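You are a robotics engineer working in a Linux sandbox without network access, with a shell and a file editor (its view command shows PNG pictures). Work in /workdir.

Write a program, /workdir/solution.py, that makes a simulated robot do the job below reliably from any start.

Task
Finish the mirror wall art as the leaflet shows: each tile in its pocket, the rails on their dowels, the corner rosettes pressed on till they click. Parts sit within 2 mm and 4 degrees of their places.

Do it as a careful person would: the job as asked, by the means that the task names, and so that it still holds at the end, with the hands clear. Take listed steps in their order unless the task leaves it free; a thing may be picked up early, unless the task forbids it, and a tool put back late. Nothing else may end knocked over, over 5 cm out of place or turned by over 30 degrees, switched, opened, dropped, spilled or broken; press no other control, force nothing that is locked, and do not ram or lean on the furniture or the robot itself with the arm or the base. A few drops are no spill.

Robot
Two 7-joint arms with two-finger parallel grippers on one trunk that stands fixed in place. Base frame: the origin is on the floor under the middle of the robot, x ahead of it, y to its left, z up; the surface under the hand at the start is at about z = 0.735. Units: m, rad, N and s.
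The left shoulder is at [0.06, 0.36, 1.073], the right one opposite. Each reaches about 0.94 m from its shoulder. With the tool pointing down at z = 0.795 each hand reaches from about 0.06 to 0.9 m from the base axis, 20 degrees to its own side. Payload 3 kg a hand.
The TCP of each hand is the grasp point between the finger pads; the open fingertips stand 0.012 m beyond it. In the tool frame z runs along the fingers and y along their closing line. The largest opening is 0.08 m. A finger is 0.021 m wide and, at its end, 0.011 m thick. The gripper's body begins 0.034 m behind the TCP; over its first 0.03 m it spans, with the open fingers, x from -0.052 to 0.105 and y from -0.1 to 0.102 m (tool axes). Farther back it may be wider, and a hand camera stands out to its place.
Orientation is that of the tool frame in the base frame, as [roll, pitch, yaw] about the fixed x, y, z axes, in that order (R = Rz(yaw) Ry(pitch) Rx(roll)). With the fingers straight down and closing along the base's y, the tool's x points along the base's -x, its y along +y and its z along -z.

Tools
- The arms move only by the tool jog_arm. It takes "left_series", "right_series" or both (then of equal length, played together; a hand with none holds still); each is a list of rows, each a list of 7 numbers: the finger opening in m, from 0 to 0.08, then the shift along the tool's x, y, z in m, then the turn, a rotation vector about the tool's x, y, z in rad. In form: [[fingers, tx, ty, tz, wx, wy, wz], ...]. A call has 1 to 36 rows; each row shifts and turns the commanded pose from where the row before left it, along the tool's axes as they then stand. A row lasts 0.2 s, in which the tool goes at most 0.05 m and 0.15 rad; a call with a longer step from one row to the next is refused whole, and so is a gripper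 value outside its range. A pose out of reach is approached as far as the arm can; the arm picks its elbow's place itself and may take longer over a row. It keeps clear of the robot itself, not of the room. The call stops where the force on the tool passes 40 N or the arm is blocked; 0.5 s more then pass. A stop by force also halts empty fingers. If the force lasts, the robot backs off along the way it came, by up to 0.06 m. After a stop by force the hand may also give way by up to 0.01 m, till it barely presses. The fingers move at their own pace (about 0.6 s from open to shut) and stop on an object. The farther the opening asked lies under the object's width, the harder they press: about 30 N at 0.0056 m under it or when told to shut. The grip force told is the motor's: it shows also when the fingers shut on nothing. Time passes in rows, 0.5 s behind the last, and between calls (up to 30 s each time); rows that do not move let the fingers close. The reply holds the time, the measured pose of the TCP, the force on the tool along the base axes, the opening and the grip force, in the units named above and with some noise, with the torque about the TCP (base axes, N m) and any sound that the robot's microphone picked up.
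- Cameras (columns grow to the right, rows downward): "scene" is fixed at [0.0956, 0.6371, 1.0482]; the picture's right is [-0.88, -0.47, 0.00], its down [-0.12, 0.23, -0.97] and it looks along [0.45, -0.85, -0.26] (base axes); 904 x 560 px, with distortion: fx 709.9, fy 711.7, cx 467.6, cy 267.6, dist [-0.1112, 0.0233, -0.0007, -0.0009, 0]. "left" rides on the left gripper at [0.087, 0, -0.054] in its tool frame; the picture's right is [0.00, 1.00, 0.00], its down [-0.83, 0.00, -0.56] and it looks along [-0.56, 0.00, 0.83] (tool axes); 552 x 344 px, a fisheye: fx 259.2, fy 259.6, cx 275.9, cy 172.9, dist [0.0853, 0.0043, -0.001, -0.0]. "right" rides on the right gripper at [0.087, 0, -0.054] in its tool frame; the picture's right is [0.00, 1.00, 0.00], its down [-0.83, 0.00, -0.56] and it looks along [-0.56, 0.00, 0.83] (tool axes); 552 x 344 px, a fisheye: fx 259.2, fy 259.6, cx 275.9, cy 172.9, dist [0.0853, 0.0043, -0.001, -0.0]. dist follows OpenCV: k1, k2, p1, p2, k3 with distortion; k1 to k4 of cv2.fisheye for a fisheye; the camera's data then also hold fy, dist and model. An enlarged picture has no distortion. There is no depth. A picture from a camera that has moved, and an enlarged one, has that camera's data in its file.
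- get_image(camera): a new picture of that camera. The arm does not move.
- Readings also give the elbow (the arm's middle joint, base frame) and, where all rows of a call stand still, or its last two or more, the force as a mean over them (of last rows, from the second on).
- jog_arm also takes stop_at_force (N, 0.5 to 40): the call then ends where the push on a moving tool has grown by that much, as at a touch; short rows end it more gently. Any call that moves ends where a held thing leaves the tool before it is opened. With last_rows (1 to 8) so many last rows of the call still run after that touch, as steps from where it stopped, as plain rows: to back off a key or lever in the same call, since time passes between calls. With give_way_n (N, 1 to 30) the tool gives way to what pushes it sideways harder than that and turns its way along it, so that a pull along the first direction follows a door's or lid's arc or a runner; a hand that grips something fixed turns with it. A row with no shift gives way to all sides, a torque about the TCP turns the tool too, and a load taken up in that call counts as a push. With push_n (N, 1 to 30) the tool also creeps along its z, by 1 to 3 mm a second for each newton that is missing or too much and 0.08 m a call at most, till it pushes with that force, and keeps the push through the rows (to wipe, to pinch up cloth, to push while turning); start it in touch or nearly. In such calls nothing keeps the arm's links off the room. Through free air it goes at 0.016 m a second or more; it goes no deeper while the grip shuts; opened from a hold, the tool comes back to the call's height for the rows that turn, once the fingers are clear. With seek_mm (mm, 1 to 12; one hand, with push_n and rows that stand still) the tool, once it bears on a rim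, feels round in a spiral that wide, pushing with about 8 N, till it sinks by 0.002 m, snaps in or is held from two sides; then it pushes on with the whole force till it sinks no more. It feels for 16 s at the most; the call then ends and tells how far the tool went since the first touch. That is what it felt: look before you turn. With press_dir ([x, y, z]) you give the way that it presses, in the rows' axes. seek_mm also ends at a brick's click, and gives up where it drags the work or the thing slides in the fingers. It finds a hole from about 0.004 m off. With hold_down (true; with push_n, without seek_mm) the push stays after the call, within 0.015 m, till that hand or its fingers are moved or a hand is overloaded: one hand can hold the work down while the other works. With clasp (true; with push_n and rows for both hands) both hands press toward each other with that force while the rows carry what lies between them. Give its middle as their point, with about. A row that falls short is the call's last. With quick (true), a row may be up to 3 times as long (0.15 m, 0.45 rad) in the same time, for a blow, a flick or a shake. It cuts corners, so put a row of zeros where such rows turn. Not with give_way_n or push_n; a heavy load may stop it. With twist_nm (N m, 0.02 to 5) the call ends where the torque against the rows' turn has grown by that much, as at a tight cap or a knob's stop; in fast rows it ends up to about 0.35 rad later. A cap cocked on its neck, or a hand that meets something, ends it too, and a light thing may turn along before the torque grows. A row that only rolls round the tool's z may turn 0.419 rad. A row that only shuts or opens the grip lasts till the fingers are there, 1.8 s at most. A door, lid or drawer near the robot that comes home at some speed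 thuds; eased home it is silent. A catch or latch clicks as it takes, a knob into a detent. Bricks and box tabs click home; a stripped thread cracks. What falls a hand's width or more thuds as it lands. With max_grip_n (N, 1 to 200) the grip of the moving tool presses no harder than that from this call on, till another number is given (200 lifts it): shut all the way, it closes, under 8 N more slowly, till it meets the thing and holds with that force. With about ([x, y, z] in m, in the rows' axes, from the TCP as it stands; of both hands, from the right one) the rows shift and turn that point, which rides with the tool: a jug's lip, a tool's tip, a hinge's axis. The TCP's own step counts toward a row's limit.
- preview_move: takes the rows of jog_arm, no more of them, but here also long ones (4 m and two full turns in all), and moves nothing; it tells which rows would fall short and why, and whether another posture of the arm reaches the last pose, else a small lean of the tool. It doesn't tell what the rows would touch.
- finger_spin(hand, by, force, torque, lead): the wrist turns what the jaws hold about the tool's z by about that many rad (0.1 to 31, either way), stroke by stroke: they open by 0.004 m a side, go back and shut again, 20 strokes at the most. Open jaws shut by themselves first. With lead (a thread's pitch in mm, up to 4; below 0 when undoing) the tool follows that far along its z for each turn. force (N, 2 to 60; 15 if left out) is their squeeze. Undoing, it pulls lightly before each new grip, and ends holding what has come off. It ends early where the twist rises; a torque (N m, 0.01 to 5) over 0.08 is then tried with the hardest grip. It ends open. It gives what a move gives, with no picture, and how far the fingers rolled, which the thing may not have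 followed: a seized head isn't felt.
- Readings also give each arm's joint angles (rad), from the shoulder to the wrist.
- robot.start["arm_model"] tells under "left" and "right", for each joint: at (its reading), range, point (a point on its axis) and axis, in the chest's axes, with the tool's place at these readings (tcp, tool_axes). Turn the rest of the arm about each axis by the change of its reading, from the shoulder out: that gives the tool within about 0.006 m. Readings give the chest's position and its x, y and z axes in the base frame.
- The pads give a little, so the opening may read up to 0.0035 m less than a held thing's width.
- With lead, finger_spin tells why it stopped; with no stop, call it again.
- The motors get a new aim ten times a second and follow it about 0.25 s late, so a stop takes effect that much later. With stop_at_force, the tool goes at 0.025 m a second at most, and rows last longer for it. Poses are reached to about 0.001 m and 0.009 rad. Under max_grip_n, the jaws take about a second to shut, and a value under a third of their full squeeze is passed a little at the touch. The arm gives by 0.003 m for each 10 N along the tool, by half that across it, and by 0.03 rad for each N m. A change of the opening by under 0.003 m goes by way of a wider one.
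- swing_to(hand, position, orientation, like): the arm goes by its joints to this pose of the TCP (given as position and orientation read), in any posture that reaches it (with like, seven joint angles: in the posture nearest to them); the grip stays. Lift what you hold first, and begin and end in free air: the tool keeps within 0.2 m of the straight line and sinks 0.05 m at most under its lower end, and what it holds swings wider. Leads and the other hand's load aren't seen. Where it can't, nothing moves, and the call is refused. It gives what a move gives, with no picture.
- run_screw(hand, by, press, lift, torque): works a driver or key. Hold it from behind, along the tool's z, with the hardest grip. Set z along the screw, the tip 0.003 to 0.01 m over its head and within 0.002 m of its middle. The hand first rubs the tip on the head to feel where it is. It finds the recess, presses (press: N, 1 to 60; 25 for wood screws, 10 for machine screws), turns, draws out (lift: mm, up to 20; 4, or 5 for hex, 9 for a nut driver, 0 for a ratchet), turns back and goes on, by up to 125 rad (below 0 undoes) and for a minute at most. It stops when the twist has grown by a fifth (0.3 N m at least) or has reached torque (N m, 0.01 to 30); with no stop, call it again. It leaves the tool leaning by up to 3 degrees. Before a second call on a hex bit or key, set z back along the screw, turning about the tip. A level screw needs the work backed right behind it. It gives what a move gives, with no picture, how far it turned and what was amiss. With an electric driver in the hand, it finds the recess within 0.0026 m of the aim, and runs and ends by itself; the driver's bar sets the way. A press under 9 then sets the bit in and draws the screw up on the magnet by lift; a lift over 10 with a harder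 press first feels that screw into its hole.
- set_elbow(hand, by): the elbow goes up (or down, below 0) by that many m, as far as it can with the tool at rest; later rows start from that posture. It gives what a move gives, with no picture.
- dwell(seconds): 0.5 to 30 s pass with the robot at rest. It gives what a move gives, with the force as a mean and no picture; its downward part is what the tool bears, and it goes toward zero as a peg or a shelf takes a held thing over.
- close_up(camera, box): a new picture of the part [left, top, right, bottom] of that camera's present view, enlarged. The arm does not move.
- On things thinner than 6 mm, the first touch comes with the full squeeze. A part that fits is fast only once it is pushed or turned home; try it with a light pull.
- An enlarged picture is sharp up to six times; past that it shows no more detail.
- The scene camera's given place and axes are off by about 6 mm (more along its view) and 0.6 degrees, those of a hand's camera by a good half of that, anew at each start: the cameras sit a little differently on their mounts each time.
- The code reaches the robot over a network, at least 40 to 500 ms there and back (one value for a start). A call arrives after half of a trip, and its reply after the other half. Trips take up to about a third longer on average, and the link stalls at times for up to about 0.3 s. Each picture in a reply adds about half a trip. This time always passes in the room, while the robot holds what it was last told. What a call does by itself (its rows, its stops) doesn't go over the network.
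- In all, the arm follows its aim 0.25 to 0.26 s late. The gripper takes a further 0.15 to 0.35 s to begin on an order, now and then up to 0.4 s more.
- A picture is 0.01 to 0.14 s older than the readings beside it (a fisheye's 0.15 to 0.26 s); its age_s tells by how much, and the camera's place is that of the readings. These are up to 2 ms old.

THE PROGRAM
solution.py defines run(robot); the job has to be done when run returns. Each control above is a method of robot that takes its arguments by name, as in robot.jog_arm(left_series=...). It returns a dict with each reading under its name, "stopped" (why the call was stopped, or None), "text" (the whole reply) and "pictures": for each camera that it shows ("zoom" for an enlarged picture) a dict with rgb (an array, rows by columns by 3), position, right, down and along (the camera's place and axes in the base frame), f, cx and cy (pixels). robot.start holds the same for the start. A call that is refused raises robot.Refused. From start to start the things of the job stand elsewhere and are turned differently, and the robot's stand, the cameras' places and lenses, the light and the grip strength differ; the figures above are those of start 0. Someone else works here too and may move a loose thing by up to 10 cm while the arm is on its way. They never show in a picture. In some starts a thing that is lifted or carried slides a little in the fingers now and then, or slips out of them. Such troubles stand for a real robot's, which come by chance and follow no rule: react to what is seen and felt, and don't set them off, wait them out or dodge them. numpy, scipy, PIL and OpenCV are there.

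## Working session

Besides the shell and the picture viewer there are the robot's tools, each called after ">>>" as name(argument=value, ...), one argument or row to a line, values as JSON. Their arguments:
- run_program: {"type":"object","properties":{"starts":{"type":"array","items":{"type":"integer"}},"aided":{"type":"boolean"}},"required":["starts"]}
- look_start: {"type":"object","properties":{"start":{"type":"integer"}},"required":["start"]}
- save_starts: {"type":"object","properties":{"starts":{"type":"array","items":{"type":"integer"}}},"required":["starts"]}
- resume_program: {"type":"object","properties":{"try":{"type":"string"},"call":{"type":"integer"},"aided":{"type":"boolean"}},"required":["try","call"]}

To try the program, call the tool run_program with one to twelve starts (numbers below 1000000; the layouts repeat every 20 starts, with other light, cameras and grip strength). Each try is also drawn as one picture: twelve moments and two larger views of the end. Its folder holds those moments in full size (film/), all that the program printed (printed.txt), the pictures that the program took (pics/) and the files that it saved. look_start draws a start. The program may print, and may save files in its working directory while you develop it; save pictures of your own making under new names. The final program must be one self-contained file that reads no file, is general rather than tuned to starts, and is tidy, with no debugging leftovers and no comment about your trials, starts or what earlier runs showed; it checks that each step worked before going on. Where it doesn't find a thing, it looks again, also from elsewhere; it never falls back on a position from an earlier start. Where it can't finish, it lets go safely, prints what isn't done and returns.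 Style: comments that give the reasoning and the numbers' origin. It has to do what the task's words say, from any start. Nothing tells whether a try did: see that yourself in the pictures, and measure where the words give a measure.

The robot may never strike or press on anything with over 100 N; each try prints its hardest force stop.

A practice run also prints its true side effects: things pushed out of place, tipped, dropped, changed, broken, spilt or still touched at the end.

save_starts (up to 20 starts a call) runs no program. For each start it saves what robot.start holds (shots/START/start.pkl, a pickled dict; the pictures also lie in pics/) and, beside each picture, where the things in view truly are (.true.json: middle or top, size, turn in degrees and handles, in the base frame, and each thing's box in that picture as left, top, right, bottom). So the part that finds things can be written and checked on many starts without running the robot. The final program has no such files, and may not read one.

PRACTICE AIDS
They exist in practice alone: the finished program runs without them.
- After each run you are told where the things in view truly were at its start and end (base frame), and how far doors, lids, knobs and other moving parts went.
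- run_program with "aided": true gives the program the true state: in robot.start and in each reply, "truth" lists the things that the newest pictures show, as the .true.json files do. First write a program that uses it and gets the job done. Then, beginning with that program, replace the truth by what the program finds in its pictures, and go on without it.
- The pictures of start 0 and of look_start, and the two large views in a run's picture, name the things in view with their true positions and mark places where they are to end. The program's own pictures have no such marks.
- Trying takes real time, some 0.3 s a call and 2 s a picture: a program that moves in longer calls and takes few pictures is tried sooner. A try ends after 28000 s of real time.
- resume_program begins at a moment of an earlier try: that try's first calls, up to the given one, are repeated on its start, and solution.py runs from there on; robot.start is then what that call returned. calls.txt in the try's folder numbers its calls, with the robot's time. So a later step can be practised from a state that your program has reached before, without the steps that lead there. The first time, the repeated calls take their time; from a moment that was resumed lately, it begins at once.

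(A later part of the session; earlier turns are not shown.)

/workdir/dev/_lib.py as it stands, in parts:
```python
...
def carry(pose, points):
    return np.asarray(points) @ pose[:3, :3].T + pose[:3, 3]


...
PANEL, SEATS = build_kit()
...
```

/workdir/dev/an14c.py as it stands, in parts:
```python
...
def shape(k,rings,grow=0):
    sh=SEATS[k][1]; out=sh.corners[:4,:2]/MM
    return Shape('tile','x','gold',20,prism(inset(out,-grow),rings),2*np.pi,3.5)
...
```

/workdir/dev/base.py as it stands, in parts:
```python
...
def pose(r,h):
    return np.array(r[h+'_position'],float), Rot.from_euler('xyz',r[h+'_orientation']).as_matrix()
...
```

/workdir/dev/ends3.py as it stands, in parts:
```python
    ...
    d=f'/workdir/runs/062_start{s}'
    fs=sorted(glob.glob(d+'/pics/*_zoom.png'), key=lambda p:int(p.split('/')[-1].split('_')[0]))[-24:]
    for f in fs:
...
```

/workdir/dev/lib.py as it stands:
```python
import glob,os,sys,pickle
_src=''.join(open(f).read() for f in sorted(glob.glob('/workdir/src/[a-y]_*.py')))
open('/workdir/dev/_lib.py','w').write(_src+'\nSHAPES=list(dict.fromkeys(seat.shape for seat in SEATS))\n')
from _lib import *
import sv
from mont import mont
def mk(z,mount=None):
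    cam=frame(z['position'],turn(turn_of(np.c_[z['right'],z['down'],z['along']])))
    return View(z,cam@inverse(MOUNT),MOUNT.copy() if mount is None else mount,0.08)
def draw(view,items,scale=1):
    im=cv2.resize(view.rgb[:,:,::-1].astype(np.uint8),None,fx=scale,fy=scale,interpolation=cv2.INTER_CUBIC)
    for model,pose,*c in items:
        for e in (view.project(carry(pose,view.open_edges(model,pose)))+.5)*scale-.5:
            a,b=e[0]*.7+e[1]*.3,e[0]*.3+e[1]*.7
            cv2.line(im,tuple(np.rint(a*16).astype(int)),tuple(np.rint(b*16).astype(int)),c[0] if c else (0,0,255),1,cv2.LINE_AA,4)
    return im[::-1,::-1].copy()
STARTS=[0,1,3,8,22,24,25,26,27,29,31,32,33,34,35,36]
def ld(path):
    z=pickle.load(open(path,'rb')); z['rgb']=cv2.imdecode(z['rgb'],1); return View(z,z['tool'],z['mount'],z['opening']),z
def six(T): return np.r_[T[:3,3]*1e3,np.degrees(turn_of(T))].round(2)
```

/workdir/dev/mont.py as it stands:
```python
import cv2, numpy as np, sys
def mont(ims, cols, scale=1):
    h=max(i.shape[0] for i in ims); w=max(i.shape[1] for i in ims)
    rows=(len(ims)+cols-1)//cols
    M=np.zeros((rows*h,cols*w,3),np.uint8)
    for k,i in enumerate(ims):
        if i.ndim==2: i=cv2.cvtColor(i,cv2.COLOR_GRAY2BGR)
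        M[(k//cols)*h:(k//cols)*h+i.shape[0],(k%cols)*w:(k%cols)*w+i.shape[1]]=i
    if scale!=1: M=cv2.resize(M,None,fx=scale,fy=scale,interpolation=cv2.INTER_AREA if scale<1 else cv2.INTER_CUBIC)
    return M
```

View /workdir/dev/o.png

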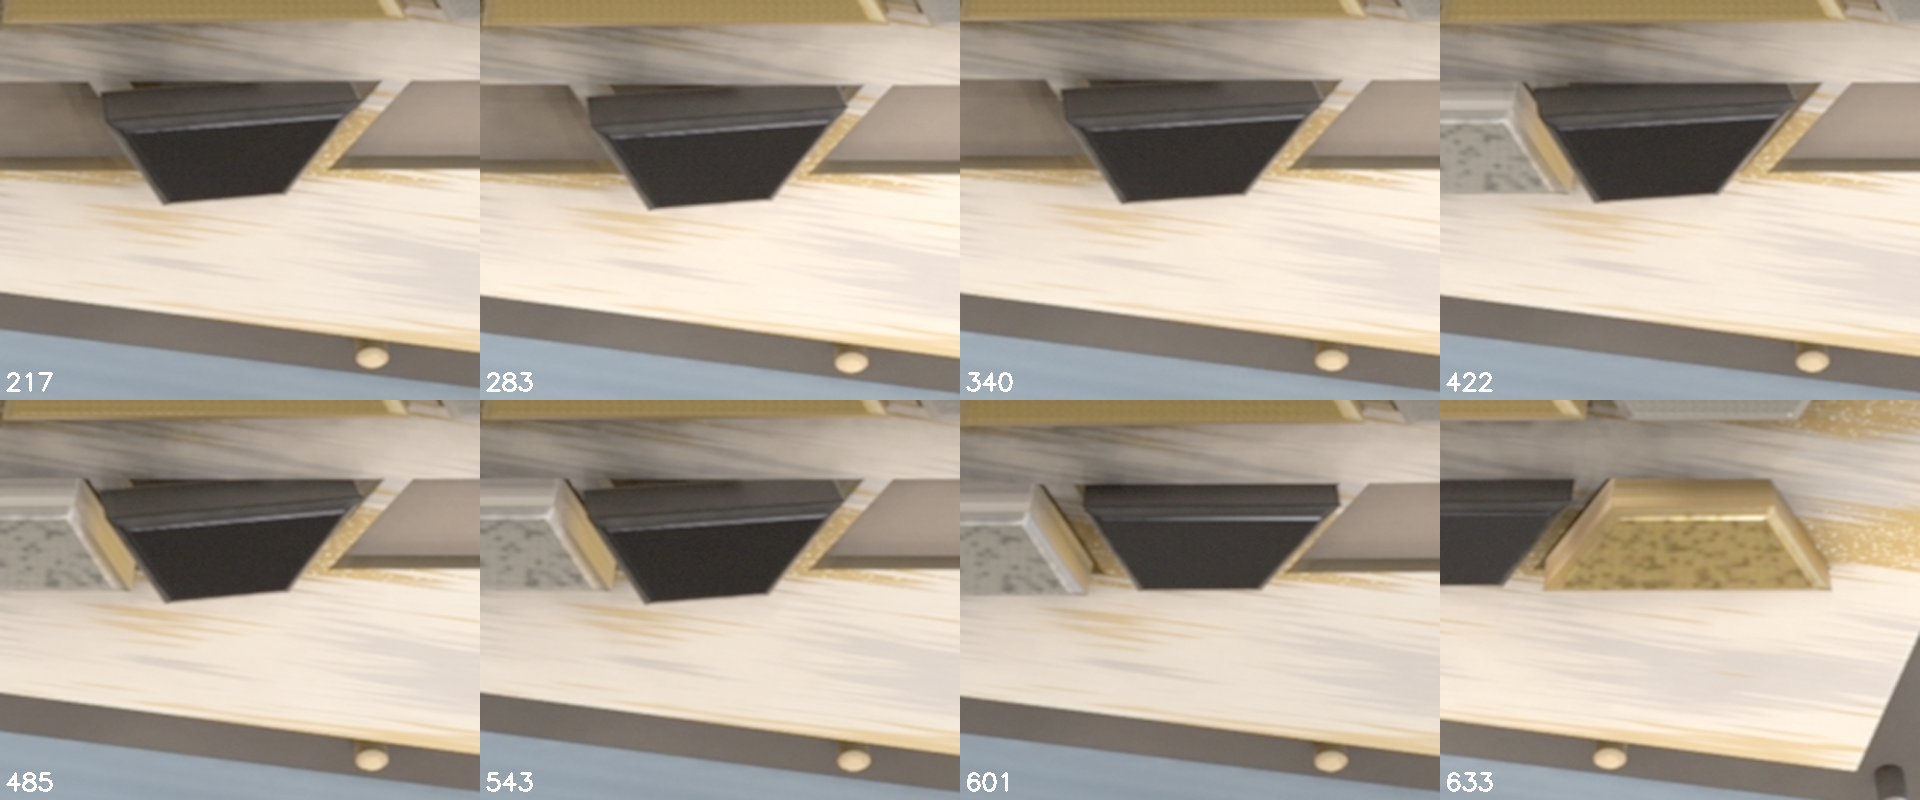

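```bash
cd /workdir/dev; cat > meas.py <<'EOF'
import numpy as np
from lib import *
# end truth of run 062 in mm and degrees: panel, ten tiles, two long rails, two short rails, the one listed rosette
T={224:"355 -243 -87;376 -162 -75;386 -197 -75;398 -242 -75;335 -169 -75;348 -216 -75;362 -268 -75;374 -310 -75;308 -238 -75;321 -285 -75;332 -321 -75;451 -238 93;258 -249 -87;363 -378 4;346 -107 3;251 -113 0",
225:"526 -229 -90;553 -149 -78;560 -186 -78;570 -231 -78;510 -154 -78;521 -201 -78;532 -255 -78;541 -297 -78;480 -222 -78;490 -268 -78;499 -306 -78;431 -230 90;622 -230 90;526 -366 0;527 -93 0;622 -94 0",
226:"341 -179 -91;369 -100 -79;376 -136 -80;384 -182 -80;327 -104 -80;336 -151 -80;347 -205 -79;355 -248 -79;295 -171 -80;305 -217 -80;311 -253 -79;438 -181 88;245 -177 89;345 -43 -1;337 -314 -1;242 -312 0",
227:"424 -228 -84;440 -146 -72;453 -182 -71;468 -225 -72;399 -155 -72;416 -201 -72;432 -253 -72;447 -295 -72;378 -226 -72;392 -271 -72;405 -308 -72;520 -217 96;328 -238 96;439 -363 6;409 -93 6;504 -82 0",
228:"556 -289 -88;578 -208 -76;588 -244 -76;599 -291 -76;537 -215 -76;549 -261 -76;563 -316 -76;574 -358 -76;510 -283 -76;521 -330 -76;531 -366 -76;460 -293 92;651 -285 92;561 -425 2;551 -154 2;465 -429 0",
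229:"437 -241 -90;463 -161 -78;472 -198 -78;481 -243 -78;421 -166 -78;432 -214 -78;444 -267 -78;452 -309 -78;392 -233 -79;402 -281 -78;409 -318 -78;533 -241 90;341 -242 90;438 -105 180;437 -377 0;533 -105 0",
230:"564 -287 -88;587 -207 -77;596 -244 -76;608 -289 -77;545 -213 -76;558 -260 -76;571 -314 -76;581 -355 -77;518 -282 -76;529 -328 -77;538 -365 -77;467 -290 92;659 -285 92;567 -424 1;560 -151 -179;472 -426 0",
231:"362 -190 -88;384 -109 -76;394 -145 -76;406 -190 -75;342 -116 -76;356 -163 -76;369 -216 -76;379 -258 -76;316 -184 -76;328 -231 -75;337 -267 -76;458 -186 92;266 -194 92;356 -54 2;367 -326 2;464 -322 0",
235:"411 -206 -91;438 -128 -79;445 -165 -79;454 -209 -79;395 -132 -79;405 -179 -79;416 -232 -79;424 -275 -79;366 -199 -79;375 -245 -79;382 -282 -79;506 -208 89;314 -205 89;409 -342 -1;412 -70 -1;504 -344 0",
236:"467 -294 -91;495 -215 -79;502 -251 -80;510 -298 -79;452 -220 -79;462 -266 -80;472 -321 -79;479 -363 -79;421 -285 -80;431 -332 -80;437 -371 -80;563 -296 89;371 -292 89;470 -158 -1;464 -430 179;566 -161 0",
237:"402 -203 -87;425 -121 -75;433 -158 -75;446 -204 -75;382 -128 -75;395 -175 -75;409 -229 -75;420 -271 -75;356 -198 -76;369 -245 -75;378 -281 -77;498 -199 93;306 -207 93;409 -339 3;395 -67 3;492 -63 0",
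238:"350 -229 -91;377 -148 -78;384 -186 -79;394 -231 -79;334 -153 -79;344 -201 -79;356 -254 -78;365 -296 -79;305 -220 -79;315 -269 -79;322 -305 -78;447 -230 90;254 -227 89;351 -92 -1;349 -364 0;447 -94 0"}
nom=[]
for s in SEATS:
    c=s.shape.corners; mid=(c.max(0)+c.min(0))/2
    nom.append([carry(s.pose,mid)[:2]*1e3, s.pose[:2,3]*1e3])
nom=np.array(nom)
for which in (0,1):
  N=np.vstack([[0,0],nom[:,which]]); out=[]
  for k,t in T.items():
    a=np.array([r.split() for r in t.split(';')],float); th=np.radians(a[0,2]); o=a[0,:2]
    for _ in range(3):
        R=np.array([[np.cos(th),-np.sin(th)],[np.sin(th),np.cos(th)]]); P=N@R.T+o
        j=np.linalg.norm(a[:,None,:2]-P[None],axis=2).argmin(1); n=N[j]; nc=n-n.mean(0); ac=a[:,:2]-a[:,:2].mean(0)
        th=np.arctan2((nc[:,0]*ac[:,1]-nc[:,1]*ac[:,0]).sum(),(nc*ac).sum()); R=np.array([[np.cos(th),-np.sin(th)],[np.sin(th),np.cos(th)]]); o=a[:,:2].mean(0)-R@n.mean(0)
    e=np.linalg.norm(a[:,:2]-(n@R.T+o),axis=1); d=np.degrees(th)
    ang=np.r_[a[1:11,2]-d-12,(a[11:15,2]-d+45)%90-45]
    out.append((k,len(set(j)),round(e.max(),1),round(abs(ang).max(),1)))
  print(which,out)
EOF
python meas.py; grep -n -i "stop\|40 N" ../runs/062_start236/calls.txt | head; python - <<'EOF'
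import cv2,glob,numpy as np
from lib import *
d='/workdir/runs/062_start236'
fs=sorted(glob.glob(d+'/pics/*_zoom.png'), key=lambda p:int(p.split('/')[-1].split('_')[0]))
ims=[]
for f in fs[-72:-12]:
    im=cv2.imread(f); a=cv2.resize(im,(190,int(190*im.shape[0]/im.shape[1]))); b=np.zeros((170,190,3),np.uint8); b[:min(170,a.shape[0])]=a[:170]
    cv2.putText(b,f.split('/')[-1][:3],(5,162),0,.5,(255,255,255),2); ims.append(b)
cv2.imwrite('o.png',mont(ims,10))
EOF
```

```text
0 [(224, 16, np.float64(1.2), np.float64(0.5)), (225, 16, np.float64(1.3), np.float64(0.1)), (226, 16, np.float64(1.4), np.float64(0.6)), (227, 16, np.float64(1.2), np.float64(0.6)), (228, 16, np.float64(1.2), np.float64(0.2)), (229, 16, np.float64(1.1), np.float64(1.0)), (230, 16, np.float64(1.1), np.float64(0.6)), (231, 16, np.float64(1.2), np.float64(0.6)), (235, 16, np.float64(1.2), np.float64(0.2)), (236, 16, np.float64(1.3), np.float64(0.6)), (237, 16, np.float64(1.2), np.float64(1.7)), (238, 16, np.float64(1.4), np.float64(0.6))]
1 [(224, 16, np.float64(3.3), np.float64(0.6)), (225, 16, np.float64(2.8), np.float64(0.1)), (226, 16, np.float64(3.9), np.float64(0.5)), (227, 16, np.float64(2.5), np.float64(0.6)), (228, 16, np.float64(3.9), np.float64(0.2)), (229, 16, np.float64(3.3), np.float64(1.0)), (230, 16, np.float64(3.6), np.float64(0.6)), (231, 16, np.float64(3.2), np.float64(0.6)), (235, 16, np.float64(2.8), np.float64(0.1)), (236, 16, np.float64(3.5), np.float64(0.6)), (237, 16, np.float64(3.9), np.float64(1.7)), (238, 16, np.float64(4.4), np.float64(0.5))]
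```

View /workdir/dev/o.png

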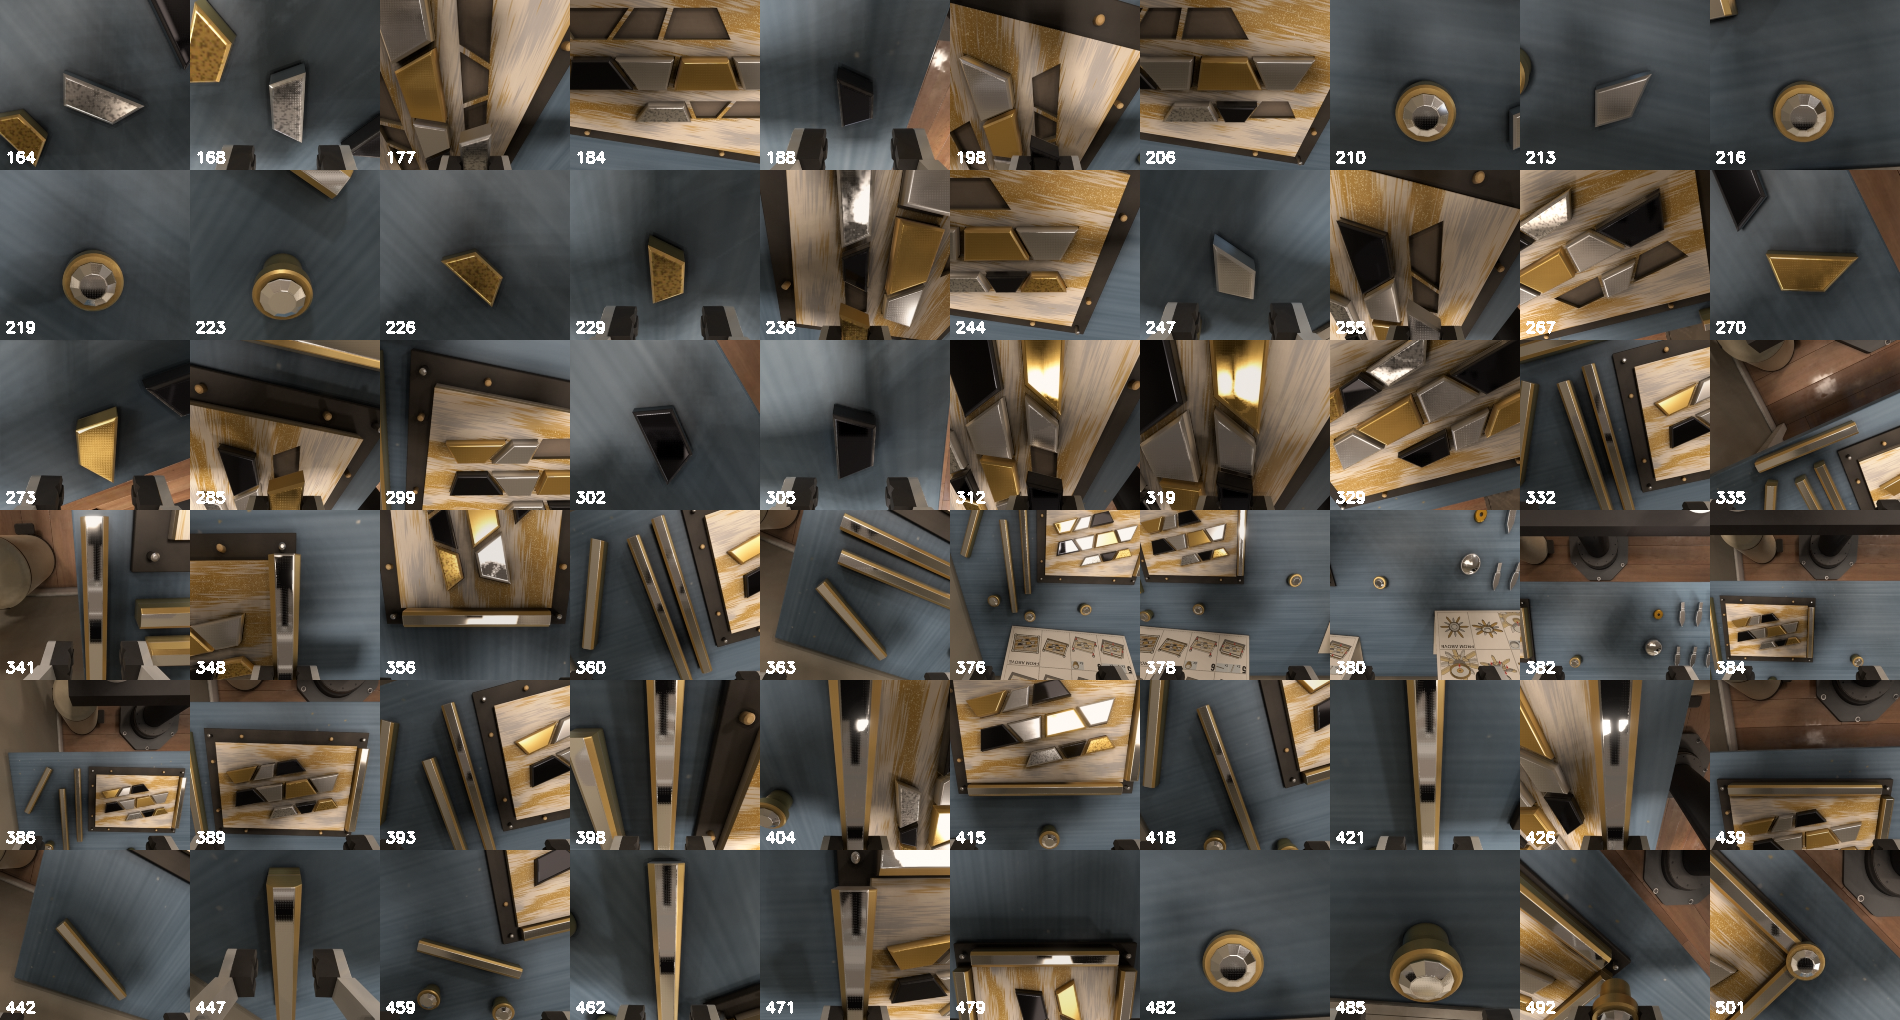

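```bash
cd /workdir; md5sum solution.py runs/062_start224/solution.py runs/062_start238/solution.py; grep -n "open(\|pickle\|truth\|imwrite\|np.load\|np.save\|sleep" solution.py; grep -n -i "trial\|start [0-9]\|earlier run\|debug\|TODO" solution.py; grep -n "^import\|^from\|print(" solution.py; sed -n 1,24p solution.py
```

```text
0958659a5c7fd9ba1a0c3a9f7d16cd51  solution.py
0958659a5c7fd9ba1a0c3a9f7d16cd51  runs/062_start224/solution.py
0958659a5c7fd9ba1a0c3a9f7d16cd51  runs/062_start238/solution.py
9:import functools
10:import itertools
12:import cv2
13:import numpy as np
14:from scipy import ndimage
15:from scipy.optimize import least_squares
16:from scipy.spatial import ConvexHull
17:from scipy.spatial.transform import Rotation
2007:                print(f"Looking again: {trouble}.")
2016:        print("The robot refused a call:", refusal)
2021:        print("While clearing the hands:", trouble)
2023:    print("Not done: " + ", ".join(missing) if missing else "The wall art is finished.")
"""Finishes the mirror wall art: ten tiles, four rails and four rosettes, in the leaflet's order.

The hand cameras survey the table and calibrate themselves on the panel. Everything is found by
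fitting its known shape to the edges in the pictures. Each part is then looked at from close by,
taken, looked at again in the hand, led into its seat by touch and checked there with a picture.
A part that no arm can take straight to its seat is first carried or dragged into the open, and
one that has fallen over is stood up. After any trouble the table is surveyed anew.
"""
import functools
import itertools

import cv2
import numpy as np
from scipy import ndimage
from scipy.optimize import least_squares
from scipy.spatial import ConvexHull
from scipy.spatial.transform import Rotation

MM = 0.001
TABLE = 0.735                      # height of the table top, from the robot's description
UP = np.array([0.0, 0.0, 1.0])


# ---------------------------------------------------------------- geometry
```

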